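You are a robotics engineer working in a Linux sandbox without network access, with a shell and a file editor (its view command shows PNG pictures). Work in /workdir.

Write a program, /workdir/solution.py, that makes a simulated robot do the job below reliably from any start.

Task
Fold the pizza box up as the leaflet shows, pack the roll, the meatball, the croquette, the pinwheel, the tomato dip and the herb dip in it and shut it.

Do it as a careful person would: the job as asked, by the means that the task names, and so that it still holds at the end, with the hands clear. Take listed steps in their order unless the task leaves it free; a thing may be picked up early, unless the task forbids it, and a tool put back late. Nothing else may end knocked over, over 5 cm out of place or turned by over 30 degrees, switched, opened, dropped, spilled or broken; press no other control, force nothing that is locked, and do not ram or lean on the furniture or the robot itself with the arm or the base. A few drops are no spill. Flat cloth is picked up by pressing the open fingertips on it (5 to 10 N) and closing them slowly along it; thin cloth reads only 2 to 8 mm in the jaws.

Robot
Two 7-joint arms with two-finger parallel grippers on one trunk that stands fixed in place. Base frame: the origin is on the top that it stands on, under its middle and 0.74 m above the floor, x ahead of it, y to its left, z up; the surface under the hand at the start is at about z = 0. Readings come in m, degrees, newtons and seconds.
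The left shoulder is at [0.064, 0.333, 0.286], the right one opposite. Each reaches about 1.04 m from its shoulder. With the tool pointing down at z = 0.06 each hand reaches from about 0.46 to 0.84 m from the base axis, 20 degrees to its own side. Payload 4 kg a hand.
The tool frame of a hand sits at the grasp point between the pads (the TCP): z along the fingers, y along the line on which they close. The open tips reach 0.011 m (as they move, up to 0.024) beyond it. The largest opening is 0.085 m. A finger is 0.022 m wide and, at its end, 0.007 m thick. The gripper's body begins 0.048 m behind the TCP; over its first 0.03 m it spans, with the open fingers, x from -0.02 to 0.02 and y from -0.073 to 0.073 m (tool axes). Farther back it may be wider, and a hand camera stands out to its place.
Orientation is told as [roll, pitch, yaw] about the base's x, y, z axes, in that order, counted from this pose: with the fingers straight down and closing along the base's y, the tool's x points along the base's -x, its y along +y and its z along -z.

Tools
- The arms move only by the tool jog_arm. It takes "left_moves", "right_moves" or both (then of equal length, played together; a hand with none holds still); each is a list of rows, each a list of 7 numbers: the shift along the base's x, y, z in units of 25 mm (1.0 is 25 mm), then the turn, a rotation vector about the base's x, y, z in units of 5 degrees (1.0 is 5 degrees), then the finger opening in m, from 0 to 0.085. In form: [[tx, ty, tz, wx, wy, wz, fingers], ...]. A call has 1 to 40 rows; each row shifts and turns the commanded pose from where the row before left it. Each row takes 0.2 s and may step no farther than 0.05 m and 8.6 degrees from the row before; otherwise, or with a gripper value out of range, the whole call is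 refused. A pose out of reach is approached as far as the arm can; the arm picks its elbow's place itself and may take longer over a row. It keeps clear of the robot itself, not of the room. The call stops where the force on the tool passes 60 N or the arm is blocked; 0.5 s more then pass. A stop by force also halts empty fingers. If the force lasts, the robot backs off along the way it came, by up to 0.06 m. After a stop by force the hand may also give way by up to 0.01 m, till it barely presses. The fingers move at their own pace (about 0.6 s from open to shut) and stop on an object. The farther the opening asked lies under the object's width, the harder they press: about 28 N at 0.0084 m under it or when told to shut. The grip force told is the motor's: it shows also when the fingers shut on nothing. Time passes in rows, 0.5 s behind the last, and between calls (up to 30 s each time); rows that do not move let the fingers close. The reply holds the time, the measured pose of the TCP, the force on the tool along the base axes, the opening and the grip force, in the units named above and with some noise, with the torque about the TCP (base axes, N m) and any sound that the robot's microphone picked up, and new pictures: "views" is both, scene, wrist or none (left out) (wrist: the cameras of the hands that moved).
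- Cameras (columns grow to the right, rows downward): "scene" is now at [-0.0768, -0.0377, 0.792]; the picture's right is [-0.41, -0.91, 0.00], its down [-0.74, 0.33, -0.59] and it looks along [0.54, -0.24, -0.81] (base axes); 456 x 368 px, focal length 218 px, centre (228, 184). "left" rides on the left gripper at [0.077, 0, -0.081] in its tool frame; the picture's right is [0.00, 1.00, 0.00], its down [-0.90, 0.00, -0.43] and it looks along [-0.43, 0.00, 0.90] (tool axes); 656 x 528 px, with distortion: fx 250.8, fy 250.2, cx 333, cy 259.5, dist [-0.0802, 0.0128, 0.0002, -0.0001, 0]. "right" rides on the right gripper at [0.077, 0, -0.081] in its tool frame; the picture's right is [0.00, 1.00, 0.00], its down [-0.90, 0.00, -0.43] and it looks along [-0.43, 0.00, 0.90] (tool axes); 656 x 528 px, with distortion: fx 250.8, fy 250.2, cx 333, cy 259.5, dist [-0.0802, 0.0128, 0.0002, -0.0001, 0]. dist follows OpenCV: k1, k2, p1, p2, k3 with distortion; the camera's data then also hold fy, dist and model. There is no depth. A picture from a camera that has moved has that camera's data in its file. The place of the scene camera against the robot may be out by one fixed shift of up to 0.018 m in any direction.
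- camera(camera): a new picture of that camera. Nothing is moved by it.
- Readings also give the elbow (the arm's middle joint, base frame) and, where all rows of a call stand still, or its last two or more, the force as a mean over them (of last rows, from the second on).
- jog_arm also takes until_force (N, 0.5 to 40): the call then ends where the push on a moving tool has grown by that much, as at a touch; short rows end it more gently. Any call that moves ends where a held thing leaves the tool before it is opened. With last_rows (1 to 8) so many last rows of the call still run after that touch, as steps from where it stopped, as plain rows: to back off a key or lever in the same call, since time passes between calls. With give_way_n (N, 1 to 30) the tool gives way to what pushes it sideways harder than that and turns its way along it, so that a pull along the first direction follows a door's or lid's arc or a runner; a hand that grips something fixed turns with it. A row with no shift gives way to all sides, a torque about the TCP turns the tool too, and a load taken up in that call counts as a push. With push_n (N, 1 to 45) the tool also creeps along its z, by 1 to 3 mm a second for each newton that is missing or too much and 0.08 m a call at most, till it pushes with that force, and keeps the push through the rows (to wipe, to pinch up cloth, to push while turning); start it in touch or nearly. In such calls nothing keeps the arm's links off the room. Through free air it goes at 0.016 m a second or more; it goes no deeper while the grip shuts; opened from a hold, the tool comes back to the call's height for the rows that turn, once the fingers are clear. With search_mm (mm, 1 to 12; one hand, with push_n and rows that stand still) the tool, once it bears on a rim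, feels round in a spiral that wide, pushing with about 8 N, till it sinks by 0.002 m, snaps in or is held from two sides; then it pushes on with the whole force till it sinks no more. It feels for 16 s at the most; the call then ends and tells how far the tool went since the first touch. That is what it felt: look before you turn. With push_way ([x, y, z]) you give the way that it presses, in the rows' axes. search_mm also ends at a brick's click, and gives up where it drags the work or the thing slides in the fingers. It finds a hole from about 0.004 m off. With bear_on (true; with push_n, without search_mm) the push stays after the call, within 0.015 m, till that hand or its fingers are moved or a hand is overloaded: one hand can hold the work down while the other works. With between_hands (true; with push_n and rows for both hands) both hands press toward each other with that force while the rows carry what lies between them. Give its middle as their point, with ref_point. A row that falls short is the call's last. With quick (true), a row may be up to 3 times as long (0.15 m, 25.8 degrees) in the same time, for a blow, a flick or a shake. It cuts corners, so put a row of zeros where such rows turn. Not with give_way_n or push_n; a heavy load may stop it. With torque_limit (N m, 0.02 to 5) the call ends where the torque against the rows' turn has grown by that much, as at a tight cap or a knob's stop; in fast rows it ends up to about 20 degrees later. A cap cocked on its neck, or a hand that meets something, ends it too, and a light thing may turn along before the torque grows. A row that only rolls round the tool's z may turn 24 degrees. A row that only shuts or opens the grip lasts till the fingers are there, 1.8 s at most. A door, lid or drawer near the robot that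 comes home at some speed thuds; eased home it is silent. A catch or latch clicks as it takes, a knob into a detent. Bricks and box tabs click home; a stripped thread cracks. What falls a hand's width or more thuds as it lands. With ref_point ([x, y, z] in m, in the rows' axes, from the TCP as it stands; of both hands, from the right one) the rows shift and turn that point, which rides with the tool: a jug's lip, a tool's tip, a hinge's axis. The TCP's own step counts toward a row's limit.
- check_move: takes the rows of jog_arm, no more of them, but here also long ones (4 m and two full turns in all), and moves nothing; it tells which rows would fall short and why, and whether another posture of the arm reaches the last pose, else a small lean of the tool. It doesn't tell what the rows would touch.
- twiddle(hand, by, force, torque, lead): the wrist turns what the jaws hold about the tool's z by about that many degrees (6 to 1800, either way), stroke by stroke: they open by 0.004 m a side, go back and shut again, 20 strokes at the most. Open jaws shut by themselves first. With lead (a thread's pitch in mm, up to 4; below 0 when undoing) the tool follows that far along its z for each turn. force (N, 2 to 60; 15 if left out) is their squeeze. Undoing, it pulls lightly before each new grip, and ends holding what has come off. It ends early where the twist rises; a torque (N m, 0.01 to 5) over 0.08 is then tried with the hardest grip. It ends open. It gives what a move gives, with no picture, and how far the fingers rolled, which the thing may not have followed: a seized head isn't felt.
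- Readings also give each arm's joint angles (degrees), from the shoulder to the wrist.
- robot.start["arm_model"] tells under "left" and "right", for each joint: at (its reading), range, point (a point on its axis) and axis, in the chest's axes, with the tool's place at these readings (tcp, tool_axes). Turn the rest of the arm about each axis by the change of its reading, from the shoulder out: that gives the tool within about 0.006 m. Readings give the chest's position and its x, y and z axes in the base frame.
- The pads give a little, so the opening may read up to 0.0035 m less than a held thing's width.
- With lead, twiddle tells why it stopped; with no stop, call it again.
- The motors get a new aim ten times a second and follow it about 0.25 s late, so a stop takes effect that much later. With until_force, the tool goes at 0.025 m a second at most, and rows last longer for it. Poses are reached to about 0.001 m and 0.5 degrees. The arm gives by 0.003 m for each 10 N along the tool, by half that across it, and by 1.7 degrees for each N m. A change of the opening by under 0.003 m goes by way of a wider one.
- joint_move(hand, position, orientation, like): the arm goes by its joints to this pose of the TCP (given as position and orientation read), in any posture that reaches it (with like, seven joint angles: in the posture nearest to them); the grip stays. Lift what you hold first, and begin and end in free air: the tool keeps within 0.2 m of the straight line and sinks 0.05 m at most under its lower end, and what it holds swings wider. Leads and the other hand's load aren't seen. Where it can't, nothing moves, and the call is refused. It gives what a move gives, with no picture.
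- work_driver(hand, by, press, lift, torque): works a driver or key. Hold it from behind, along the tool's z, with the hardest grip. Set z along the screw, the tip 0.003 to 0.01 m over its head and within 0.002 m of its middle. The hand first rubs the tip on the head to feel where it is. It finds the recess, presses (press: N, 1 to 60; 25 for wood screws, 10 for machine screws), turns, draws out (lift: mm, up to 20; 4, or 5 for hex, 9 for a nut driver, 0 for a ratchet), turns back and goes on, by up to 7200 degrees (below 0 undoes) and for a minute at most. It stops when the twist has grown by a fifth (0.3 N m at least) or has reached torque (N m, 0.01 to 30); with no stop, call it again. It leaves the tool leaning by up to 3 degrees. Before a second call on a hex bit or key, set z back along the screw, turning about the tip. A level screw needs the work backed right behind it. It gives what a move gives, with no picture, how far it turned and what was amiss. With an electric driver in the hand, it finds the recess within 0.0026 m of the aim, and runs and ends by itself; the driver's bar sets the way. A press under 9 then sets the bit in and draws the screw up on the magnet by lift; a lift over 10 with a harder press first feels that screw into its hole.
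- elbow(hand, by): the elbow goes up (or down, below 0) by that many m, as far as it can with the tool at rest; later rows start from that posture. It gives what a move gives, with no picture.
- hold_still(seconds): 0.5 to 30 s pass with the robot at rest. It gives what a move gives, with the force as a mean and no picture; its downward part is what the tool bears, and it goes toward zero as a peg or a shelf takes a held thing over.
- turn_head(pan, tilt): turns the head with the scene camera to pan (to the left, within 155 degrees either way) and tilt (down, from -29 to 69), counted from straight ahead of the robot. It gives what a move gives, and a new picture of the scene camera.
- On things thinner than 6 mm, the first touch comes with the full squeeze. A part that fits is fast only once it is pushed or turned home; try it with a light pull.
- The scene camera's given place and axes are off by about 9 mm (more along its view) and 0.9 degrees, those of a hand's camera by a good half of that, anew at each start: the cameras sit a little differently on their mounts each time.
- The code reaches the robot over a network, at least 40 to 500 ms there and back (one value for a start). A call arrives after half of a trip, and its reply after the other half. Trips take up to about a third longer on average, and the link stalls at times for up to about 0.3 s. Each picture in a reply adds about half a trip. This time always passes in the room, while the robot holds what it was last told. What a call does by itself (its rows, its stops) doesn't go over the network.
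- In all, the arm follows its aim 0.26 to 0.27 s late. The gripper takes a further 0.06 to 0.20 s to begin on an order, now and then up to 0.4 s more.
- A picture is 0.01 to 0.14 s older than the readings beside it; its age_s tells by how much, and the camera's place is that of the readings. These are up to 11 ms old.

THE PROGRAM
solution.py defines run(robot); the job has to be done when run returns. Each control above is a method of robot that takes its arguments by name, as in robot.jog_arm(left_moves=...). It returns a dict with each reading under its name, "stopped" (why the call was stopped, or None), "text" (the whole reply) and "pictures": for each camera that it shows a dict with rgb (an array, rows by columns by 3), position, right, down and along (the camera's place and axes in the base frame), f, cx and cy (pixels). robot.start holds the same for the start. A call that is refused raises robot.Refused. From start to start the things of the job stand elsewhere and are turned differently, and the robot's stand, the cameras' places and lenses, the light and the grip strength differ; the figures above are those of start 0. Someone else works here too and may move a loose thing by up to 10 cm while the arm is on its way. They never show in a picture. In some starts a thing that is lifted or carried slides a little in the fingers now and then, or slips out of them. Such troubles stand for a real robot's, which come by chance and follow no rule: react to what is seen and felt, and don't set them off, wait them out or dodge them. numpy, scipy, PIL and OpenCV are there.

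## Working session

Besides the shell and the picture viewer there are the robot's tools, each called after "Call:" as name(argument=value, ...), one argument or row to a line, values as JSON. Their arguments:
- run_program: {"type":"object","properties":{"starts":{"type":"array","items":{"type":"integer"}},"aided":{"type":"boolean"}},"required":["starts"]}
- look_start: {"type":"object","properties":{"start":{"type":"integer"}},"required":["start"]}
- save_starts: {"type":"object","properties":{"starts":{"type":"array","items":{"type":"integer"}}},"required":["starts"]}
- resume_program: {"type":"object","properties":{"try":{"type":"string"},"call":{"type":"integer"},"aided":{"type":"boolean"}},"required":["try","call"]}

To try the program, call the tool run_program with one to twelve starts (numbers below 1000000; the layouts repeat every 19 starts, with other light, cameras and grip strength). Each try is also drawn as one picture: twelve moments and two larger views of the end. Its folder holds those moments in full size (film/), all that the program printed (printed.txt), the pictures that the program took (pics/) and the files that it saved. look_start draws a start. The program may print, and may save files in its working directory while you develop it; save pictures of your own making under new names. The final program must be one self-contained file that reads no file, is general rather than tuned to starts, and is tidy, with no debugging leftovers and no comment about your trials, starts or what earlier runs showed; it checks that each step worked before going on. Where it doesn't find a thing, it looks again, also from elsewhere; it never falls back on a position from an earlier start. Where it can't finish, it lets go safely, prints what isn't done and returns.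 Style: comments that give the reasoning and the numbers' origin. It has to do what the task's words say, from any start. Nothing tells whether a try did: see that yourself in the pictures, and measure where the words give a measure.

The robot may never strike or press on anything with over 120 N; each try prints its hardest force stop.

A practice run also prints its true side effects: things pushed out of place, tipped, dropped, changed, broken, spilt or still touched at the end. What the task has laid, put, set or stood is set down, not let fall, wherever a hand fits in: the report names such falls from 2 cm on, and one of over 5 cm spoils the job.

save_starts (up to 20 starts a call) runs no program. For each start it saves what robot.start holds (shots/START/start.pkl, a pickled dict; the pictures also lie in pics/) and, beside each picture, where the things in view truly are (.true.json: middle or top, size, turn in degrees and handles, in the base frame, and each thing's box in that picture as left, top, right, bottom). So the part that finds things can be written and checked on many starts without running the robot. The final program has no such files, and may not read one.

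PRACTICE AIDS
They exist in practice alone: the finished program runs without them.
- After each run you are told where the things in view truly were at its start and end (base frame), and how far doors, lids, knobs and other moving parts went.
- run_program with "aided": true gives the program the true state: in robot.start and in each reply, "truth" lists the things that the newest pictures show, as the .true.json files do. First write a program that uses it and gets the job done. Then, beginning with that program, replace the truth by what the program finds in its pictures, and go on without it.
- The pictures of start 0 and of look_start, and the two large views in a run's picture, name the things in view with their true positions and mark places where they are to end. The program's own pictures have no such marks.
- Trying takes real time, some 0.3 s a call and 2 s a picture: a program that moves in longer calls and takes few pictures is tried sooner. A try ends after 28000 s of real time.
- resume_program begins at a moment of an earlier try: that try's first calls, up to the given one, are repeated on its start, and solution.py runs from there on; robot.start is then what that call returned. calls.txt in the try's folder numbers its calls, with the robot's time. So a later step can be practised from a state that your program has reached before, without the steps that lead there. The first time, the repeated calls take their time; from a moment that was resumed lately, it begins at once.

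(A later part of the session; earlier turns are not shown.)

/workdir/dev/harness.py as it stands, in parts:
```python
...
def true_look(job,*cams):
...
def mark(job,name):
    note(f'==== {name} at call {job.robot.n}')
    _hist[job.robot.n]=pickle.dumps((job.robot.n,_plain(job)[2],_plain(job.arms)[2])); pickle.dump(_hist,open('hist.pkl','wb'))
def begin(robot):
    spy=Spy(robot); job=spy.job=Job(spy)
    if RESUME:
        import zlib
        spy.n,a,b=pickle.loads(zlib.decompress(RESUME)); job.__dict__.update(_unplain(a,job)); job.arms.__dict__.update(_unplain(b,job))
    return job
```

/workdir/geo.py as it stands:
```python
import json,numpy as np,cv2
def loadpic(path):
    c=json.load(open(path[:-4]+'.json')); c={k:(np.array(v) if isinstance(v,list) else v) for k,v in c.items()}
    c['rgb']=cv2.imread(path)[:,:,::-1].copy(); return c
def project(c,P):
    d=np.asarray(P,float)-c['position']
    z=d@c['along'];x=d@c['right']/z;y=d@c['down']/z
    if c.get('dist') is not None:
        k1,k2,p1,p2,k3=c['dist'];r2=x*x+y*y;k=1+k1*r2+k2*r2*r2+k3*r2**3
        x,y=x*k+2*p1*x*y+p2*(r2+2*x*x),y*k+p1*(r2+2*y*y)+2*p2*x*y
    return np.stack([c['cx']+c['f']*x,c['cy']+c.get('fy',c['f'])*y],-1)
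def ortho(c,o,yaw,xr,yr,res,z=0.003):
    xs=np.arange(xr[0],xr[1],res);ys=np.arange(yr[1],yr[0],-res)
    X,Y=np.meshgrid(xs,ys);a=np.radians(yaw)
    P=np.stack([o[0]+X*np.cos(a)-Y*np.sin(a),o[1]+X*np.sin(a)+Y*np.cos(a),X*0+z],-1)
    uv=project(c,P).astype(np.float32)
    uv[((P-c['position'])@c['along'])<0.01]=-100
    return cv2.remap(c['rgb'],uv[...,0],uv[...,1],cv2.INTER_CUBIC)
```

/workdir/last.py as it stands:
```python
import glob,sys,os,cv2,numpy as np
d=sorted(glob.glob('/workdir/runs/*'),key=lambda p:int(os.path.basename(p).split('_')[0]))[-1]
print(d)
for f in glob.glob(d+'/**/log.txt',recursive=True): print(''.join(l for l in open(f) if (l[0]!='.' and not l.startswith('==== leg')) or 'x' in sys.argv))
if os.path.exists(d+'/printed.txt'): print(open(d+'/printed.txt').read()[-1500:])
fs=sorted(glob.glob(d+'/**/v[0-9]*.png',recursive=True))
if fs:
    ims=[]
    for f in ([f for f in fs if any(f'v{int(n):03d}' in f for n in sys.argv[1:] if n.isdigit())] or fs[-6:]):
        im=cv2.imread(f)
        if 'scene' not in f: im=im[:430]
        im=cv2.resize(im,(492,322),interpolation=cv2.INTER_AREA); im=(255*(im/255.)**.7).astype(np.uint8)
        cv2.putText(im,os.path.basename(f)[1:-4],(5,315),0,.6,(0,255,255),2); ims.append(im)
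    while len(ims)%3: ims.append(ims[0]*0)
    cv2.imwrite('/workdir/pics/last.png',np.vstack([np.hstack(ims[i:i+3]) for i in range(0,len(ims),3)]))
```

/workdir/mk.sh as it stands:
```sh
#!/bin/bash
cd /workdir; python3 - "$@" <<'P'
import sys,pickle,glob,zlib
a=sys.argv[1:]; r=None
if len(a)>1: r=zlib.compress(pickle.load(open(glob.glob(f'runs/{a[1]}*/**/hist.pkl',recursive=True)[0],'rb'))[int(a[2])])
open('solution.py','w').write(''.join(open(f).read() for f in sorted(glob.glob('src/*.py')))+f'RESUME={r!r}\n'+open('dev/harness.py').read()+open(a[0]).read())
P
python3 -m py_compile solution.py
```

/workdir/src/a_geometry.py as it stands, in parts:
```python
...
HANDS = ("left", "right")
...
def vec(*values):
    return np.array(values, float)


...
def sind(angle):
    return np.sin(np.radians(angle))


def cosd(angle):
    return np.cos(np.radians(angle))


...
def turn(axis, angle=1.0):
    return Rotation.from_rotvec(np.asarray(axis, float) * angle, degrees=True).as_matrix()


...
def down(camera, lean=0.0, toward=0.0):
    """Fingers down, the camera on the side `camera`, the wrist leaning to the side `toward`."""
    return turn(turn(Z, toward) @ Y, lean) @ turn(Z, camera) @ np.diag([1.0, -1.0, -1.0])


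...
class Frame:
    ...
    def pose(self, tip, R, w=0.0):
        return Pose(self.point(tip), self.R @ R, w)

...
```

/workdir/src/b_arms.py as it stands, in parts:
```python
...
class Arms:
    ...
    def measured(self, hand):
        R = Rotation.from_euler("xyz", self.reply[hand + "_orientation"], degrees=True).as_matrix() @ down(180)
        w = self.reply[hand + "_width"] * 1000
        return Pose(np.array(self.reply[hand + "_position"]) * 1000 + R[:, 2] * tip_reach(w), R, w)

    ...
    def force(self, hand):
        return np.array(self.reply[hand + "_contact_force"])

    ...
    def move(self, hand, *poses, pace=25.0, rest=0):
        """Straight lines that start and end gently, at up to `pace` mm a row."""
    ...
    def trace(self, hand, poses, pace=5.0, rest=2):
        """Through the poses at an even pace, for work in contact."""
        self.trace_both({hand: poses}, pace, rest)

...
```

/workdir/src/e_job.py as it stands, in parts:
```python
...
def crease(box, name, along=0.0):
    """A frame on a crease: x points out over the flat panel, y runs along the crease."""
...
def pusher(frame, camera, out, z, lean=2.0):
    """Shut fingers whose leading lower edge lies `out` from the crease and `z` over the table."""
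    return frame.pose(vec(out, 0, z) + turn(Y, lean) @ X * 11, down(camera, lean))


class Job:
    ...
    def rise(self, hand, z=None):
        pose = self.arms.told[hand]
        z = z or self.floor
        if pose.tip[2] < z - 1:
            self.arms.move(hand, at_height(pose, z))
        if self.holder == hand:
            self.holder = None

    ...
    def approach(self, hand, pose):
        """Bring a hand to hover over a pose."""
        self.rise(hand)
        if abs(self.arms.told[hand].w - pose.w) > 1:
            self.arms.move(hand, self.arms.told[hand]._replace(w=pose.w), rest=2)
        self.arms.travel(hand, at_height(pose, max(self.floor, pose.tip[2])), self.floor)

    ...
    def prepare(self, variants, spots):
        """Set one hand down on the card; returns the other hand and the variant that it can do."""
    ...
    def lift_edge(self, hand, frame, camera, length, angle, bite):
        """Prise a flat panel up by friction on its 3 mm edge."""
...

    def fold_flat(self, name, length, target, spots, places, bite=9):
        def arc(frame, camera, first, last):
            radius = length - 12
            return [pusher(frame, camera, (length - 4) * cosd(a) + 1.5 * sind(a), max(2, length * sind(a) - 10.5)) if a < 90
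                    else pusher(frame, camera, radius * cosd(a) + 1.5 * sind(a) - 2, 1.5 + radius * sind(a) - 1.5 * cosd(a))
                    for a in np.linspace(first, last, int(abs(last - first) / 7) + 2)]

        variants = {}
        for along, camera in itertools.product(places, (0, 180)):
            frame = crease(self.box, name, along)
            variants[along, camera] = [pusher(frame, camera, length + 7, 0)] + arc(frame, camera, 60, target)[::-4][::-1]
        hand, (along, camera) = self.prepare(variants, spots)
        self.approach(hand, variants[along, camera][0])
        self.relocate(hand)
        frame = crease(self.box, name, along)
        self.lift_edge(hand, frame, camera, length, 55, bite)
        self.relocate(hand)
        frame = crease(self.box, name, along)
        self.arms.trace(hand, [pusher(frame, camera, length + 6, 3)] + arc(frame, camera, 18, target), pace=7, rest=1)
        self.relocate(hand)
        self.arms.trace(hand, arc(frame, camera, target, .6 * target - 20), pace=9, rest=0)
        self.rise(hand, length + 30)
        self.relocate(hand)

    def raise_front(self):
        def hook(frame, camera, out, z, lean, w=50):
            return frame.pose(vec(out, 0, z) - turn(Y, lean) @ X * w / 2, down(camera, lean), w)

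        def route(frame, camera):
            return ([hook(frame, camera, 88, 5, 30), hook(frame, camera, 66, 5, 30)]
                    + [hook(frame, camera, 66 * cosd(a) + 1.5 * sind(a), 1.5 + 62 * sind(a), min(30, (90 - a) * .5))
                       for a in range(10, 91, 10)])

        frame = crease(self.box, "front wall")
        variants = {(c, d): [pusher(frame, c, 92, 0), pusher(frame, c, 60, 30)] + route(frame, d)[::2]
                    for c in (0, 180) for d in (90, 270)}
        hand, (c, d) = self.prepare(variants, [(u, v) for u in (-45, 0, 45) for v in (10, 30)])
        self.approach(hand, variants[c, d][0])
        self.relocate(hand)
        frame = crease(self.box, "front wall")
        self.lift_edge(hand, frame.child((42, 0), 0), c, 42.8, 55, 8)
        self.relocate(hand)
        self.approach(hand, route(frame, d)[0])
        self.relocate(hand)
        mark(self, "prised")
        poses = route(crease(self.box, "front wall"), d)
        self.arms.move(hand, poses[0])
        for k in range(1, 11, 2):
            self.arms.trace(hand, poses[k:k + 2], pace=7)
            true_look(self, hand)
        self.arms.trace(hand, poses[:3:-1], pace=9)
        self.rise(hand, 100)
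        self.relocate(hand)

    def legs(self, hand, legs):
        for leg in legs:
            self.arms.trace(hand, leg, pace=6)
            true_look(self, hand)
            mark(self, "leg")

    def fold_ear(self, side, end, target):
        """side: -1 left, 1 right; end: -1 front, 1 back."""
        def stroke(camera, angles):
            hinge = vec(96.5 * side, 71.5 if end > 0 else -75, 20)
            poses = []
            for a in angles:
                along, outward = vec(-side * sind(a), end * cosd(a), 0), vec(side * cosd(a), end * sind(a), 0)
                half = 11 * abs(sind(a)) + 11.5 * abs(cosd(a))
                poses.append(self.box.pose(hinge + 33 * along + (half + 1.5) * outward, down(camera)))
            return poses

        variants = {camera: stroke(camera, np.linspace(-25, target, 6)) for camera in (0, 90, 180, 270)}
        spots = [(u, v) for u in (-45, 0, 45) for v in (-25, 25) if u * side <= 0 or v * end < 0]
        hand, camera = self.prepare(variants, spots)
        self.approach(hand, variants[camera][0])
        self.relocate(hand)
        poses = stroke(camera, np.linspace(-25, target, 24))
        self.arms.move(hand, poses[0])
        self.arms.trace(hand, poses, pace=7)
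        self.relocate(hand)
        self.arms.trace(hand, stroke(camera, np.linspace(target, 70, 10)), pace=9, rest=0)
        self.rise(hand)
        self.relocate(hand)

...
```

Call:
resume_program(
  try="021_start17",
  call=198,
  aided=true,
)

```text
start 17: the program ran to its end; ended at 427 s after 13 calls; force stops 0; side effects: pizza box is still touched; picture: runs/022_start17/film.png
truly, at the start (base frame, m): pizza box middle [0.24, -0.305, 0.002], turned 121.0 degrees; roll middle [0.348, -0.679, 0.019], turned -20.0 degrees; pizza box inside top [0.238, -0.306, 0.003], turned 121.0 degrees; meatball middle [0.367, -0.609, 0.019], turned -20.0 degrees; croquette middle [0.271, -0.658, 0.017], turned -20.0 degrees; pinwheel middle [0.29, -0.588, 0.014], turned -20.0 degrees; tomato dip middle [0.362, -0.007, 0.015], turned 10.0 degrees; herb dip middle [0.12, -0.059, 0.015], turned 151.0 degrees; baking tray middle [0.319, -0.633, 0.006], turned 75.0 degrees; pizza box leaflet middle [-0.071, -0.66, 0.133], turned 105.0 degrees; pizza box left lid wing middle [0.131, -0.495, 0.002], turned to 0.0 degrees (shut 90.0, open 0.0); pin wheel middle [0.3, 0.11, 0.006], turned -79.0 degrees; pizza box left back ear middle [0.217, -0.454, 0.002], turned to 0.0 degrees (shut 90.0, open 0.0); pizza box inner wall middle [0.363, -0.232, 0.002], turned to 0.0 degrees (shut 90.0, open 0.0); pin wheel middle [0.3, 0.2, 0.006], turned -90.0 degrees; pizza box wall top middle [0.343, -0.243, 0.002], turned to -0.0 degrees (shut 90.0, open 0.0)
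truly, at the end (base frame, m): pizza box middle [0.294, -0.11, 0.001], turned 169.0 degrees; pizza box inside top [0.293, -0.112, 0.003], turned 169.0 degrees; tomato dip middle [0.388, 0.119, 0.015], turned 10.0 degrees; herb dip middle [0.388, 0.21, 0.015], turned 151.0 degrees; pizza box inner wall middle [0.312, -0.012, 0.06], turned to 34.2 degrees (shut 90.0, open 0.0); pizza box back wall middle [0.275, -0.205, 0.001], turned to 0.3 degrees (shut 90.0, open 0.0); pizza box left back ear middle [0.358, -0.201, 0.026], turned to 79.8 degrees (shut 90.0, open 0.0); pizza box wall top middle [0.312, -0.011, 0.038], turned to 8.2 degrees (shut 90.0, open 0.0); pizza box left side middle [0.394, -0.129, 0.021], turned to 74.7 degrees (shut 90.0, open 0.0); pizza box right back ear middle [0.201, -0.171, 0.026], turned to 80.7 degrees (shut 90.0, open 0.0); pizza box front wall middle [0.31, -0.024, 0.018], turned to 55.4 degrees (shut 90.0, open 0.0); pizza box right side middle [0.194, -0.091, 0.021], turned to 75.0 degrees (shut 90.0, open 0.0); pizza box right front ear middle [0.231, -0.02, 0.027], turned to 80.3 degrees (shut 90.0, open 0.0); pizza box left front ear middle [0.385, -0.048, 0.027], turned to 79.3 degrees (shut 90.0, open 0.0); pizza box lid middle [0.258, -0.295, 0.002], turned to -0.2 degrees (shut 90.0, open 0.0); pin wheel middle [0.3, 0.11, 0.006], turned -79.0 degrees
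truly, parts that move: pizza box left lid wing turns from 90 (shut) to 0 (open) degrees: 0 at the start, 0 to 0 on the way, 0 at the end; pizza box left back ear turns from 90 (shut) to 0 (open) degrees: 0 at the start, 0 to 79.8 on the way, 79.8 at the end; pizza box inner wall turns from 90 (shut) to 0 (open) degrees: 0 at the start, 0 to 64 on the way, 34.2 at the end; pizza box wall top turns from 90 (shut) to 0 (open) degrees: -0 at the start, -0 to 20 on the way, 8.2 at the end; pizza box back wall turns from 90 (shut) to 0 (open) degrees: 0.3 at the start, 0.3 to 0.3 on the way, 0.3 at the end; pizza box left side turns from 90 (shut) to 0 (open) degrees: 69.1 at the start, 69.1 to 74.7 on the way, 74.7 at the end; pizza box right back ear turns from 90 (shut) to 0 (open) degrees: 80.8 at the start, 80.7 to 80.8 on the way, 80.7 at the end; pizza box right side turns from 90 (shut) to 0 (open) degrees: 69.3 at the start, 69.3 to 75 on the way, 75 at the end
```

```bash
cd /workdir && python3 last.py
```

```text
/workdir/runs/022_start17
#200 415s legs l[  0.2 -60.1  66. ] e[ 0.2  0.1 -0. ] w0.1 F[ 1.4 -1.7  2.5] 
#201 LOOK FW=95 IW=30 LBE=80 LFE=103 LS=70 RBE=81 RS=70 WT=11 [ 292.7 -111.9] 169.4 
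#202 417s legs l[ -0.2 -50.3  53.7] e[-0.2 -0.1  7.7] w0.1 F[ 1.8 -2.6 14.3] 
#203 LOOK FW=97 IW=51 LFE=111 WT=18 [ 292.7 -111.9] 169.4 
#204 419s legs l[ -0.3 -49.   51. ] e[-0.3  1.2 15. ] w0.1 F[ 4.2 -5.  28.4] 
#205 LOOK IW=57 LFE=114 LS=72 RS=72 [ 292.9 -111.9] 169.2 
#206 421s legs l[ -0.5 -48.8  49. ] e[-0.5  3.4 21. ] w0.1 F[ 8.6 -6.1 41.1] 
#207 LOOK IW=60 LFE=116 [ 293.1 -111.9] 169.1 
#208 423s legs l[ -0.2 -48.9  47.5] e[-0.2  8.3 25.5] w0.1 F[10.   0.8 46.1] 
#209 LOOK IW=64 LS=74 RS=74 WT=20 [ 293.1 -111.9] 169.1 
#211 LOOK FW=55 IW=34 LFE=79 WT=8 [ 293.2 -111.9] 169.1 
```

```bash
cd /workdir && cat g.py | head -20; f=$(find runs/022* -name 'v209_left.png'); python3 - <<P
import cv2,pickle,numpy as np
im=cv2.imread('$f'); im=cv2.resize(im[0:230,230:520],None,fx=3,fy=3,interpolation=cv2.INTER_CUBIC); cv2.imwrite('pics/g.png',(255*(im/255.)**.7).astype(np.uint8))
d=pickle.load(open('$f'[:-4]+'.pkl','rb'))
for t in d['truth']:
    if 'pizza box' in t['name']: print(t)
print({k:v for k,v in d['reply'].items() if 'force' in k or 'torque' in k})
P
```

```text
from geo import *
import pickle,glob
out=[]
for n in ('shut','w40','side','post','post2'):
    f=glob.glob(f'runs/014*/**/{n}.pkl',recursive=True)
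    if not f: continue
    c,m=pickle.load(open(f[0],'rb'));t=m[0]
    if 'post' in n:
        Y,Z=np.meshgrid(np.arange(-480,240,1.5),np.arange(760,-200,-1.5));P=(np.stack([Y*0,Y,Z],-1) if n=='post' else np.stack([Y,Y*0,Z],-1))/1000
    else:
        X,Z=np.meshgrid(np.arange(-70,110,.375),np.arange(220,-20,-.375));P=(t+(np.stack([X*0+11,X,-Z],-1) if n!='side' else np.stack([X,X*0,-Z],-1))@m[1].T)/1000
    uv=project(c,P).astype(np.float32);im=cv2.remap(c['rgb'],uv[...,0],uv[...,1],cv2.INTER_CUBIC)
    im=(255*(im/255.)**.5).astype(np.uint8)
    if 'post' not in n:
        for x in range(-60,110,20):
            for z in range(0,220,20): cv2.circle(im,(int((x+70)/.375),int((220-z)/.375)),1,(255,0,0),-1)
    else:
        for y in range(-400,240,100):
            for z in range(0,760,100): cv2.circle(im,(int((y+480)/1.5),int((760-z)/1.5)),1,(255,0,0),-1)
    out.append(im)
{'name': 'pizza box', 'centre': [0.293, -0.11, 0.001], 'size': [0.193, 0.153, 0.003], 'yaw': 169.0, 'tilt': 0, 'foot_top_z': [0.0, 0.003]}
{'name': 'pizza box inside', 'top': [0.293, -0.112, 0.003], 'size': [0.166, 0.116], 'yaw': 169.0}
{'name': 'pizza box inner wall', 'centre': [0.303, -0.062, 0.047], 'handles': [[0.3, -0.073, 0.047]], 'moves': 'turns', 'axis': [0.98, -0.19, 0.0], 'pivot': [0.306, -0.043, 0.047], 'now': 64.0, 'shut_open': [90.0, 0.0]}
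{'name': 'pizza box wall top', 'centre': [0.307, -0.041, 0.044], 'moves': 'turns', 'axis': [0.98, -0.19, 0.0], 'pivot': [0.307, -0.04, 0.041], 'now': 20.0, 'shut_open': [90.0, 0.0]}
{'name': 'pizza box front wall', 'centre': [0.307, -0.037, 0.022], 'moves': 'turns', 'axis': [0.98, -0.19, 0.0], 'pivot': [0.308, -0.035, 0.001], 'now': 96.6, 'shut_open': [90.0, 0.0]}
{'name': 'pizza box back wall', 'centre': [0.275, -0.205, 0.001], 'moves': 'turns', 'axis': [-0.98, 0.19, 0.0], 'pivot': [0.279, -0.186, 0.001], 'now': 0.3, 'shut_open': [90.0, 0.0]}
{'name': 'pizza box left back ear', 'centre': [0.358, -0.201, 0.026], 'handles': [[0.34, -0.201, 0.023]], 'moves': 'turns', 'axis': [-0.26, 0.05, -0.96], 'pivot': [0.38, -0.201, 0.021], 'now': 79.8, 'shut_open': [90.0, 0.0]}
{'name': 'pizza box left front ear', 'centre': [0.384, -0.064, 0.027], 'handles': [[0.364, -0.069, 0.023]], 'moves': 'turns', 'axis': [0.26, -0.05, 0.96], 'pivot': [0.407, -0.057, 0.021], 'now': 116.3, 'shut_open': [90.0, 0.0]}
{'name': 'pizza box left side', 'centre': [0.394, -0.129, 0.021], 'moves': 'turns', 'axis': [-0.19, -0.98, 0.0], 'pivot': [0.388, -0.128, 0.001], 'now': 74.5, 'shut_open': [90.0, 0.0]}
{'name': 'pizza box right back ear', 'centre': [0.2, -0.171, 0.027], 'handles': [[0.217, -0.177, 0.027]], 'moves': 'turns', 'axis': [-0.26, 0.05, 0.96], 'pivot': [0.18, -0.163, 0.021], 'now': 80.8, 'shut_open': [90.0, 0.0]}
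{'name': 'pizza box right side', 'centre': [0.193, -0.091, 0.021], 'moves': 'turns', 'axis': [0.19, 0.98, 0.0], 'pivot': [0.199, -0.092, 0.001], 'now': 74.5, 'shut_open': [90.0, 0.0]}
{'name': 'pizza box lid', 'centre': [0.258, -0.295, 0.002], 'moves': 'turns', 'axis': [-0.98, 0.19, 0.0], 'pivot': [0.272, -0.225, 0.002], 'now': -0.2, 'shut_open': [90.0, 0.0]}
{'name': 'pizza box left lid wing', 'centre': [0.363, -0.318, 0.002], 'handles': [[0.37, -0.328, 0.002]], 'moves': 'turns', 'axis': [-0.19, -0.98, 0.0], 'pivot': [0.349, -0.313, 0.002], 'now': 0.0, 'shut_open': [90.0, 0.0]}
{'left_contact_force': [-10.0, 1.0, 46.1], 'left_mean force': [-9.94, 1.16, 46.14], 'left_torque': [0.02, 0.26, 0.15], 'left_grip_force': 35.0, 'right_contact_force': [-2.7, -3.8, 44.7], 'right_mean force': [-2.63, -3.08, 44.02], 'right_torque': [-0.1, 0.08, 0.02], 'right_grip_force': 34.3}
```

View /workdir/pics/g.png

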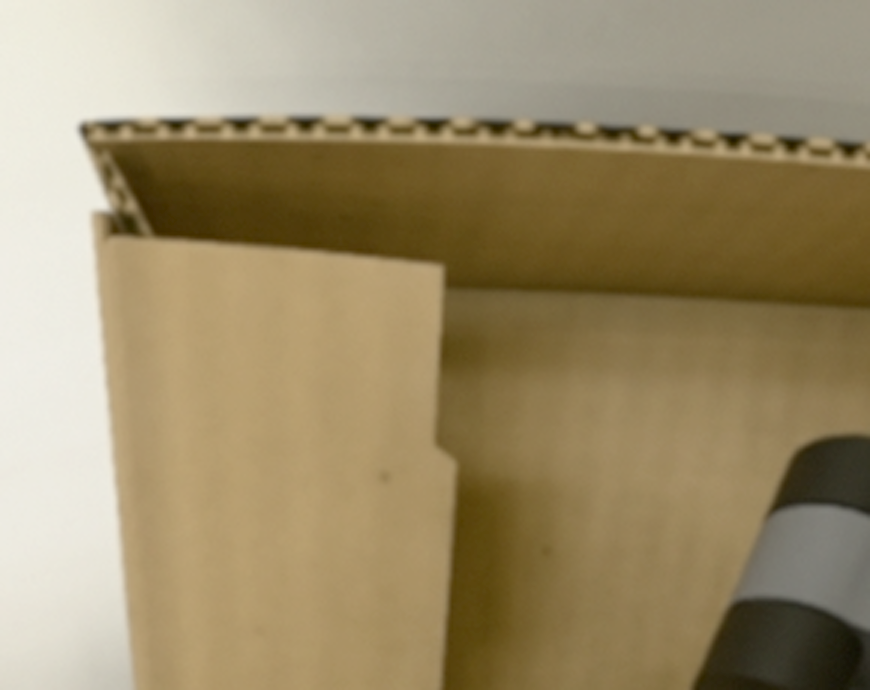

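View /workdir/pics/leaf2.png

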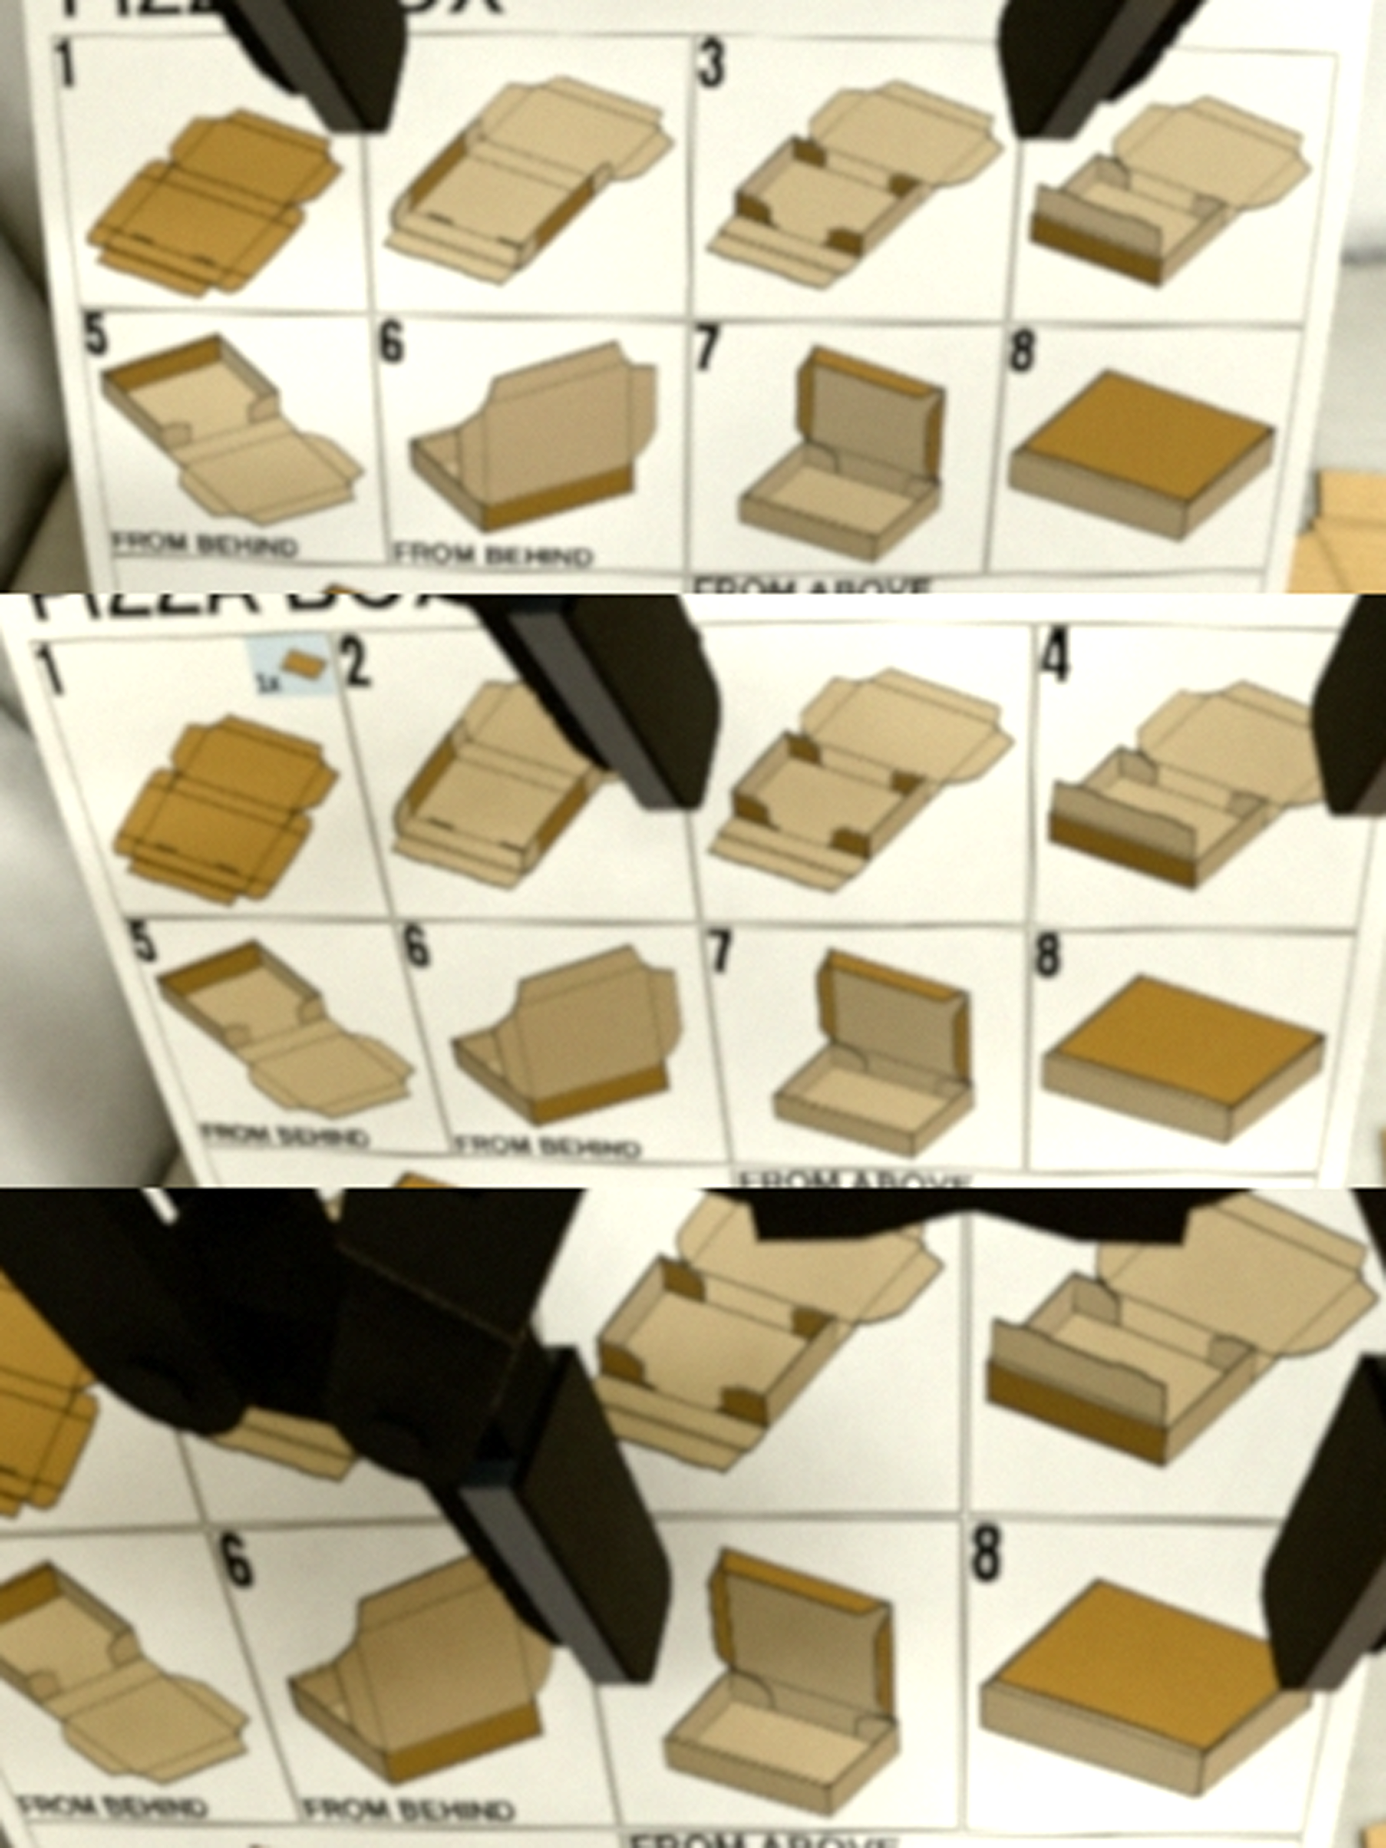

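```bash
cd /workdir && cat > dev/e6.py <<'P'
def run(robot):
    j=begin(robot); a=j.arms; L,R=HANDS
    fr=crease(j.box,'front wall')
    def S(o,z): return fr.pose((o+7,0,z),down(270),0)
    def G(o,z,lean,w): return fr.pose(vec(o,0,z)-turn(Y,lean)@X*w/2,down(270,lean),w)
    a.move(L,S(75,100),S(75,45))
    j.legs(L,[[S(40,62),S(0,70),S(-26,70),S(-38,58),S(-38,53)],[S(-32,48)],[S(-30,42)],[S(-30,35)],[S(-28,27)],[S(-24,21)],[S(-32,40),S(-30,66),S(-10,95)]])
P
./mk.sh dev/e6.py 021 198
```

```text
(no output)
```

Call:
resume_program(
  try="021_start17",
  call=198,
  aided=true,
)

```text
start 17: the program ran to its end; ended at 429 s after 15 calls; force stops 0; side effects: pizza box is still touched; picture: runs/023_start17/film.png
truly, at the start (base frame, m): pizza box middle [0.24, -0.305, 0.002], turned 121.0 degrees; roll middle [0.348, -0.679, 0.019], turned -20.0 degrees; pizza box inside top [0.238, -0.306, 0.003], turned 121.0 degrees; meatball middle [0.367, -0.609, 0.019], turned -20.0 degrees; croquette middle [0.271, -0.658, 0.017], turned -20.0 degrees; pinwheel middle [0.29, -0.588, 0.014], turned -20.0 degrees; tomato dip middle [0.362, -0.007, 0.015], turned 10.0 degrees; herb dip middle [0.12, -0.059, 0.015], turned 151.0 degrees; baking tray middle [0.319, -0.633, 0.006], turned 75.0 degrees; pizza box leaflet middle [-0.071, -0.66, 0.133], turned 105.0 degrees; pizza box left lid wing middle [0.131, -0.495, 0.002], turned to 0.0 degrees (shut 90.0, open 0.0); pin wheel middle [0.3, 0.11, 0.006], turned -79.0 degrees; pizza box left back ear middle [0.217, -0.454, 0.002], turned to 0.0 degrees (shut 90.0, open 0.0); pizza box inner wall middle [0.363, -0.232, 0.002], turned to 0.0 degrees (shut 90.0, open 0.0); pin wheel middle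 [0.3, 0.2, 0.006], turned -90.0 degrees; pizza box wall top middle [0.343, -0.243, 0.002], turned to -0.0 degrees (shut 90.0, open 0.0)
truly, at the end (base frame, m): pizza box middle [0.294, -0.11, 0.001], turned 169.0 degrees; pizza box inside top [0.293, -0.112, 0.003], turned 169.0 degrees; tomato dip middle [0.388, 0.119, 0.015], turned 10.0 degrees; herb dip middle [0.388, 0.21, 0.015], turned 151.0 degrees; pizza box inner wall middle [0.312, -0.013, 0.06], turned to 35.6 degrees (shut 90.0, open 0.0); pizza box back wall middle [0.276, -0.205, 0.001], turned to 0.3 degrees (shut 90.0, open 0.0); pizza box left back ear middle [0.358, -0.201, 0.027], turned to 79.8 degrees (shut 90.0, open 0.0); pizza box wall top middle [0.312, -0.011, 0.038], turned to 7.7 degrees (shut 90.0, open 0.0); pizza box left side middle [0.394, -0.129, 0.021], turned to 74.1 degrees (shut 90.0, open 0.0); pizza box right back ear middle [0.201, -0.171, 0.027], turned to 80.7 degrees (shut 90.0, open 0.0); pizza box front wall middle [0.31, -0.024, 0.018], turned to 56.0 degrees (shut 90.0, open 0.0); pizza box right side middle [0.193, -0.091, 0.021], turned to 74.6 degrees (shut 90.0, open 0.0); pizza box left front ear middle [0.385, -0.048, 0.027], turned to 79.3 degrees (shut 90.0, open 0.0); pizza box right front ear middle [0.231, -0.019, 0.027], turned to 80.3 degrees (shut 90.0, open 0.0); pizza box lid middle [0.259, -0.295, 0.002], turned to -0.2 degrees (shut 90.0, open 0.0); pin wheel middle [0.3, 0.11, 0.006], turned -79.0 degrees
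truly, parts that move: pizza box left lid wing turns from 90 (shut) to 0 (open) degrees: 0 at the start, 0 to 0 on the way, 0 at the end; pizza box left back ear turns from 90 (shut) to 0 (open) degrees: 0 at the start, 0 to 79.8 on the way, 79.8 at the end; pizza box inner wall turns from 90 (shut) to 0 (open) degrees: 0 at the start, 0 to 65.6 on the way, 35.6 at the end; pizza box wall top turns from 90 (shut) to 0 (open) degrees: -0 at the start, -0 to 19.9 on the way, 7.7 at the end; pizza box back wall turns from 90 (shut) to 0 (open) degrees: 0.3 at the start, 0.3 to 0.3 on the way, 0.3 at the end; pizza box left side turns from 90 (shut) to 0 (open) degrees: 69.1 at the start, 69.1 to 74.1 on the way, 74.1 at the end; pizza box right back ear turns from 90 (shut) to 0 (open) degrees: 80.8 at the start, 80.7 to 80.8 on the way, 80.7 at the end; pizza box front wall turns from 90 (shut) to 0 (open) degrees: 34.9 at the start, 34.9 to 97.9 on the way, 56 at the end
```

```bash
cd /workdir && python3 last.py
```

```text
/workdir/runs/023_start17
#200 416s legs l[  0.3 -46.3  55.3] e[0.3 0.9 2.3] w0.0 F[ 1.4 -1.3  4.7] 
#201 LOOK FW=97 IW=47 LBE=80 LFE=114 LS=69 RBE=81 RS=69 WT=20 [ 292.7 -111.9] 169.4 
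#202 418s legs l[ -0.6 -48.8  54. ] e[-0.6  4.4  6. ] w0.0 F[ 0.8  3.3 10.4] 
#203 LOOK IW=49 [ 292.7 -111.9] 169.4 
#204 419s legs l[ -0.5 -48.4  52.1] e[-0.5  6.8 10.1] w0.0 F[ 2.6  3.9 18.2] 
#205 LOOK IW=54 [ 292.9 -111.9] 169.2 
#206 421s legs l[ -0.9 -47.5  50.1] e[-0.9  7.7 15.1] w0.0 F[ 4.9  1.5 27.6] 
#207 LOOK IW=58 LFE=118 LS=72 RS=72 [ 293.1 -111.9] 169.1 
#208 423s legs l[ -0.8 -47.6  48.8] e[-0.8  9.6 21.8] w0.0 F[ 6.6  3.5 38. ] 
#209 LOOK IW=62 [ 293.1 -111.8] 169.1 
#210 425s legs l[ -0.9 -48.   47.3] e[-0.9 13.2 26.3] w0.0 F[ 9.8  7.4 47. ] 
#211 LOOK IW=66 LFE=120 LS=74 RS=74 [ 293.1 -111.8] 169.1 
#213 LOOK FW=56 IW=36 LFE=79 WT=8 [ 293.2 -111.8] 169.1 
```

```bash
cd /workdir
python3 - <<'P'
s=open('src/e_job.py').read()
s=s.replace("71.5 if end > 0 else -75, 20)","71.5 if end > 0 else -75, 7)").replace("np.linspace(-25, target","np.linspace(-45, target")
open('src/e_job.py','w').write(s)
P
cat > dev/e6.py <<'P'
def run(robot):
    j=begin(robot); a=j.arms; L,R=HANDS
    fr=crease(j.box,'left side',25)
    def P(o,z): return pusher(fr,0,o,z)
    a.move(L,P(25,60),P(25,28))
    j.legs(L,[[P(-5,29),P(-20,27),P(-27,20)],[P(-28,16)],[P(-29,12)],[P(-30,8)],[P(-30,4)],[P(-30,10)],[P(-29,16)],[P(-27,22)],[P(-20,29),P(0,31),P(20,30)]])
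    j.legs(L,[[P(-5,29),P(-20,27),P(-27,20),P(-30,8)],[P(-27,22),P(-20,29),P(0,31),P(20,30)]])
P
./mk.sh dev/e6.py 018 97
```

```text
(no output)
```

Call:
resume_program(
  try="018_start17",
  call=97,
  aided=true,
)

```text
start 17: the program ran to its end; ended at 236 s after 23 calls; force stops 0; side effects: pizza box is still touched; picture: runs/024_start17/film.png
truly, at the start (base frame, m): pizza box middle [0.24, -0.305, 0.002], turned 121.0 degrees; roll middle [0.348, -0.679, 0.019], turned -20.0 degrees; pizza box inside top [0.238, -0.306, 0.003], turned 121.0 degrees; meatball middle [0.367, -0.609, 0.019], turned -20.0 degrees; croquette middle [0.271, -0.658, 0.017], turned -20.0 degrees; pinwheel middle [0.29, -0.588, 0.014], turned -20.0 degrees; tomato dip middle [0.362, -0.007, 0.015], turned 10.0 degrees; herb dip middle [0.12, -0.059, 0.015], turned 151.0 degrees; baking tray middle [0.319, -0.633, 0.006], turned 75.0 degrees; pizza box leaflet middle [-0.071, -0.66, 0.133], turned 105.0 degrees; pizza box left lid wing middle [0.131, -0.495, 0.002], turned to 0.0 degrees (shut 90.0, open 0.0); pin wheel middle [0.3, 0.11, 0.006], turned -79.0 degrees; pizza box left back ear middle [0.217, -0.454, 0.002], turned to 0.0 degrees (shut 90.0, open 0.0); pizza box inner wall middle [0.363, -0.232, 0.002], turned to 0.0 degrees (shut 90.0, open 0.0); pin wheel middle [0.3, 0.2, 0.006], turned -90.0 degrees; pizza box wall top middle [0.343, -0.243, 0.002], turned to -0.0 degrees (shut 90.0, open 0.0)
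truly, at the end (base frame, m): pizza box middle [0.289, -0.11, 0.001], turned 168.0 degrees; roll middle [0.348, -0.679, 0.019], turned -20.0 degrees; pizza box inside top [0.289, -0.112, 0.003], turned 168.0 degrees; meatball middle [0.367, -0.609, 0.019], turned -20.0 degrees; croquette middle [0.271, -0.658, 0.017], turned -20.0 degrees; tomato dip middle [0.388, 0.119, 0.015], turned 10.0 degrees; herb dip middle [0.388, 0.21, 0.015], turned 151.0 degrees; pizza box left side middle [0.383, -0.131, 0.022], turned to 90.9 degrees (shut 90.0, open 0.0); pizza box right side middle [0.175, -0.086, 0.002], turned to 0.2 degrees (shut 90.0, open 0.0); pizza box left front ear middle [0.417, -0.042, 0.022], turned to -33.8 degrees (shut 90.0, open 0.0); pizza box back wall middle [0.269, -0.205, 0.002], turned to 0.2 degrees (shut 90.0, open 0.0); pizza box right back ear middle [0.155, -0.18, 0.002], turned to 0.7 degrees (shut 90.0, open 0.0); pizza box left back ear middle [0.376, -0.223, 0.022], turned to -33.8 degrees (shut 90.0, open 0.0); pizza box front wall middle [0.31, -0.016, 0.002], turned to 0.0 degrees (shut 90.0, open 0.0); pizza box right front ear middle [0.196, 0.01, 0.002], turned to 0.1 degrees (shut 90.0, open 0.0); pizza box wall top middle [0.314, 0.007, 0.002], turned to 0.0 degrees (shut 90.0, open 0.0)
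truly, parts that move: pizza box left lid wing turns from 90 (shut) to 0 (open) degrees: 0 at the start, 0 to 0 on the way, 0 at the end; pizza box left back ear turns from 90 (shut) to 0 (open) degrees: 0 at the start, -65.4 to 0 on the way, -33.8 at the end; pizza box inner wall turns from 90 (shut) to 0 (open) degrees: 0 at the start, 0 to 0 on the way, 0 at the end; pizza box wall top turns from 90 (shut) to 0 (open) degrees: -0 at the start, -0 to -0 on the way, 0 at the end; pizza box right side turns from 90 (shut) to 0 (open) degrees: 0.1 at the start, 0.1 to 0.2 on the way, 0.2 at the end; pizza box left side turns from 90 (shut) to 0 (open) degrees: 75.5 at the start, 75.5 to 156.5 on the way, 90.9 at the end; pizza box back wall turns from 90 (shut) to 0 (open) degrees: 0.2 at the start, 0.2 to 0.2 on the way, 0.2 at the end; pizza box right back ear turns from 90 (shut) to 0 (open) degrees: 0.7 at the start, 0.7 to 0.7 on the way, 0.7 at the end
```

```bash
cd /workdir && python3 last.py
```

```text
/workdir/runs/024_start17
#99 213s legs l[-85.  -26.1  23.8] e[-4.5 -1.1  4.1] w0.2 F[-6.5 -1.   3.2] 
#100 LOOK LBE=-5 LFE=-5 LS=137 [ 288.7 -112.3] 167.8 
#101 215s legs l[-83.1 -26.3  22.2] e[-3.6 -1.3  6.5] w0.2 F[-2.7 -3.3  9.2] 
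#102 LOOK LBE=-13 LFE=-13 LS=141 [ 288.7 -112.3] 167.8 
#103 216s legs l[-83.  -25.5  20.2] e[-4.5 -0.5  8.5] w0.2 F[-3.7 -3.9 12.8] 
#104 LOOK LBE=-21 LFE=-21 LS=144 [ 288.7 -112.3] 167.8 
#105 218s legs l[-82.4 -25.2  18.2] e[-4.9 -0.2 10.5] w0.2 F[-3.1 -4.1 15.9] 
#106 LOOK LBE=-29 LFE=-29 LS=147 [ 288.7 -112.3] 167.8 
#107 220s legs l[-81.5 -24.7  15.8] e[-4.   0.3 12.1] w0.2 F[-1.2 -3.7 17.5] 
#108 LOOK LBE=-50 LFE=-51 LS=153 [ 288.7 -112.3] 167.8 
#109 221s legs l[-80.7 -24.9  14. ] e[-3.2  0.1  4.3] w0.2 F[-2.8 -0.7  6.5] 
#110 LOOK LBE=-65 LFE=-65 LS=156 [ 288.7 -112.3] 167.8 
#111 223s legs l[-80.3 -25.1  18.6] e[-1.9 -0.1  2.9] w0.2 F[-3.2  0.8  1. ] 
#112 LOOK LBE=-46 LFE=-46 LS=149 [ 288.7 -112.3] 167.8 
#114 LOOK LBE=-33 LFE=-33 LS=143 [ 288.7 -112.3] 167.8 
#116 LOOK LS=90 [ 288.7 -112.1] 167.8 
#117 232s legs l[-78.4 -23.8  15. ] e[-0.9  1.2  7.4] w0.2 F[-0.5 -0.4 10.6] 
#118 LOOK LBE=-65 LFE=-65 LS=156 [ 288.9 -112.1] 167.8 
#120 LOOK LBE=-34 LFE=-34 LS=91 [ 288.9 -112.1] 167.8 
```

```bash
cd /workdir
python3 - <<'P'
s=open('src/e_job.py').read()
a=s.index('    def fold_flat'); b=s.index('    def raise_front')
s=s[:a]+'''    def fold_flat(self, name, length, low, spots, places, bite=9):
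        rising = [((length - 4) * cosd(a) + 1.5 * sind(a), max(2, length * sind(a) - 10.5)) for a in range(18, 91, 8)]
        over = [(-.5 * length, length - 12.5), (-.68 * length, .5 * length), (9.5 - length, low)]
        variants = {}
        for along, camera in itertools.product(places, (0, 180)):
            frame = crease(self.box, name, along)
            variants[along, camera] = [pusher(frame, camera, *p) for p in ((length + 7, 0), rising[-1], over[-1])]
        hand, (along, camera) = self.prepare(variants, spots)
        self.approach(hand, variants[along, camera][0])
        self.relocate(hand)
        frame = crease(self.box, name, along)
        self.lift_edge(hand, frame, camera, length, 55, bite)
        self.relocate(hand)
        frame = crease(self.box, name, along)
        self.arms.trace(hand, [pusher(frame, camera, *p) for p in [(length + 6, 3)] + rising + over], pace=7, rest=1)
        depth = 0
        while self.arms.measured(hand).tip[2] > low + .7 and self.arms.force(hand)[2] < 30 and depth < 16:
            depth += np.clip(self.arms.measured(hand).tip[2] - low, 1.5, 4)
            self.arms.trace(hand, [pusher(frame, camera, 9.5 - length, low - depth)], rest=3)
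        self.relocate(hand)
        self.arms.trace(hand, [pusher(frame, camera, *p) for p in over[1::-1] + rising[:-4:-1]], pace=9, rest=0)
        self.rise(hand, length + 30)
        self.relocate(hand)

'''+s[b:]
s=s.replace("np.linspace(-45, target","np.linspace(-55, target")
s=s.replace('''        for k in range(1, 11, 2):
            self.arms.trace(hand, poses[k:k + 2], pace=7)
            true_look(self, hand)
''','''        self.arms.trace(hand, poses, pace=8)
        true_look(self, hand)
''')
open('src/e_job.py','w').write(s)
P
cat > dev/e6.py <<'P'
def run(robot):
    j=begin(robot); a=j.arms; L,R=HANDS
    spots=[(u,v) for u in (-45,0,45) for v in (-25,25)]
    j.fold_flat('right side',39.5,14.5,[s for s in spots if s[0]<=0],(-25,25)); mark(j,'rs')
    for s,e in ((1,1),(1,-1),(-1,1),(-1,-1)):
        j.fold_ear(s,e,165); mark(j,'ear')
    j.raise_front(); mark(j,'fw')
    fr=crease(j.box,'front wall')
    def S(o,z): return fr.pose((o+7,0,z),down(270),0)
    a.move(L,S(75,100),S(75,45))
    j.legs(L,[[S(40,62),S(0,70),S(-26,70),S(-38,58),S(-38,53)],[S(-38,42)],[S(-36,33)],[S(-33,25)],[S(-27,20)],[S(-35,40),S(-30,66),S(-10,95)]])
P
./mk.sh dev/e6.py 024 120
```

```text
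(no output)
```

Call:
resume_program(
  try="024_start17",
  call=120,
  aided=true,
)

```text
start 17: the program crashed; ended at 447 s after 94 calls; force stops 0; side effects: none; picture: runs/025_start17/film.png
truly, at the start (base frame, m): pizza box middle [0.24, -0.305, 0.002], turned 121.0 degrees; roll middle [0.348, -0.679, 0.019], turned -20.0 degrees; pizza box inside top [0.238, -0.306, 0.003], turned 121.0 degrees; meatball middle [0.367, -0.609, 0.019], turned -20.0 degrees; croquette middle [0.271, -0.658, 0.017], turned -20.0 degrees; pinwheel middle [0.29, -0.588, 0.014], turned -20.0 degrees; tomato dip middle [0.362, -0.007, 0.015], turned 10.0 degrees; herb dip middle [0.12, -0.059, 0.015], turned 151.0 degrees; baking tray middle [0.319, -0.633, 0.006], turned 75.0 degrees; pizza box leaflet middle [-0.071, -0.66, 0.133], turned 105.0 degrees; pizza box left lid wing middle [0.131, -0.495, 0.002], turned to 0.0 degrees (shut 90.0, open 0.0); pin wheel middle [0.3, 0.11, 0.006], turned -79.0 degrees; pizza box left back ear middle [0.217, -0.454, 0.002], turned to 0.0 degrees (shut 90.0, open 0.0); pizza box inner wall middle [0.363, -0.232, 0.002], turned to 0.0 degrees (shut 90.0, open 0.0); pin wheel middle [0.3, 0.2, 0.006], turned -90.0 degrees; pizza box wall top middle [0.343, -0.243, 0.002], turned to -0.0 degrees (shut 90.0, open 0.0)
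truly, at the end (base frame, m): pizza box middle [0.303, -0.093, 0.002], turned 169.0 degrees; roll middle [0.348, -0.679, 0.019], turned -20.0 degrees; pizza box inside top [0.303, -0.094, 0.003], turned 169.0 degrees; meatball middle [0.367, -0.609, 0.019], turned -20.0 degrees; croquette middle [0.271, -0.658, 0.017], turned -20.0 degrees; pinwheel middle [0.29, -0.588, 0.014], turned -20.0 degrees; tomato dip middle [0.388, 0.119, 0.015], turned 10.0 degrees; herb dip middle [0.388, 0.21, 0.015], turned 151.0 degrees; pizza box right front ear middle [0.242, -0.004, 0.027], turned to 85.1 degrees (shut 90.0, open 0.0); pizza box inner wall middle [0.327, 0.03, 0.046], turned to 1.3 degrees (shut 90.0, open 0.0); pizza box wall top middle [0.324, 0.016, 0.029], turned to 10.8 degrees (shut 90.0, open 0.0); pizza box front wall middle [0.321, -0.002, 0.014], turned to 37.9 degrees (shut 90.0, open 0.0); pizza box right side middle [0.204, -0.073, 0.021], turned to 77.0 degrees (shut 90.0, open 0.0); pizza box left front ear middle [0.39, -0.033, 0.024], turned to 86.6 degrees (shut 90.0, open 0.0); pizza box left side middle [0.4, -0.111, 0.022], turned to 84.4 degrees (shut 90.0, open 0.0); pizza box right back ear middle [0.212, -0.151, 0.026], turned to 85.8 degrees (shut 90.0, open 0.0)
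truly, parts that move: pizza box left lid wing turns from 90 (shut) to 0 (open) degrees: 0 at the start, 0 to 0 on the way, 0 at the end; pizza box left back ear turns from 90 (shut) to 0 (open) degrees: 0 at the start, -65.4 to 162.7 on the way, 86.8 at the end; pizza box inner wall turns from 90 (shut) to 0 (open) degrees: 0 at the start, -0.4 to 14.5 on the way, 1.3 at the end; pizza box wall top turns from 90 (shut) to 0 (open) degrees: -0 at the start, -0 to 28.4 on the way, 10.8 at the end; pizza box right side turns from 90 (shut) to 0 (open) degrees: 0.1 at the start, 0.1 to 159 on the way, 77 at the end; pizza box left side turns from 90 (shut) to 0 (open) degrees: 75.5 at the start, 75.5 to 156.5 on the way, 84.4 at the end; pizza box back wall turns from 90 (shut) to 0 (open) degrees: 0.2 at the start, 0 to 0.3 on the way, 0.3 at the end; pizza box right back ear turns from 90 (shut) to 0 (open) degrees: 0.7 at the start, -72.7 to 161.2 on the way, 85.8 at the end
Traceback (most recent call last):
  File "solution.py", line 657, in run
    a.move(L,S(75,100),S(75,45))
    ~~~~~~^^^^^^^^^^^^^^^^^^^^^^
  File "solution.py", line 274, in move
    self.finish({hand: path + path[-1:] * rest})
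    ~~~~~~~~~~~^^^^^^^^^^^^^^^^^^^^^^^^^^^^^^^^^
  File "solution.py", line 290, in finish
    if not self.play(paths):
           ~~~~~~~~~^^^^^^^
  File "solution.py", line 258, in play
    raise Failed("a pose was out of reach")
<run_path>.Failed: a pose was out of reach
```

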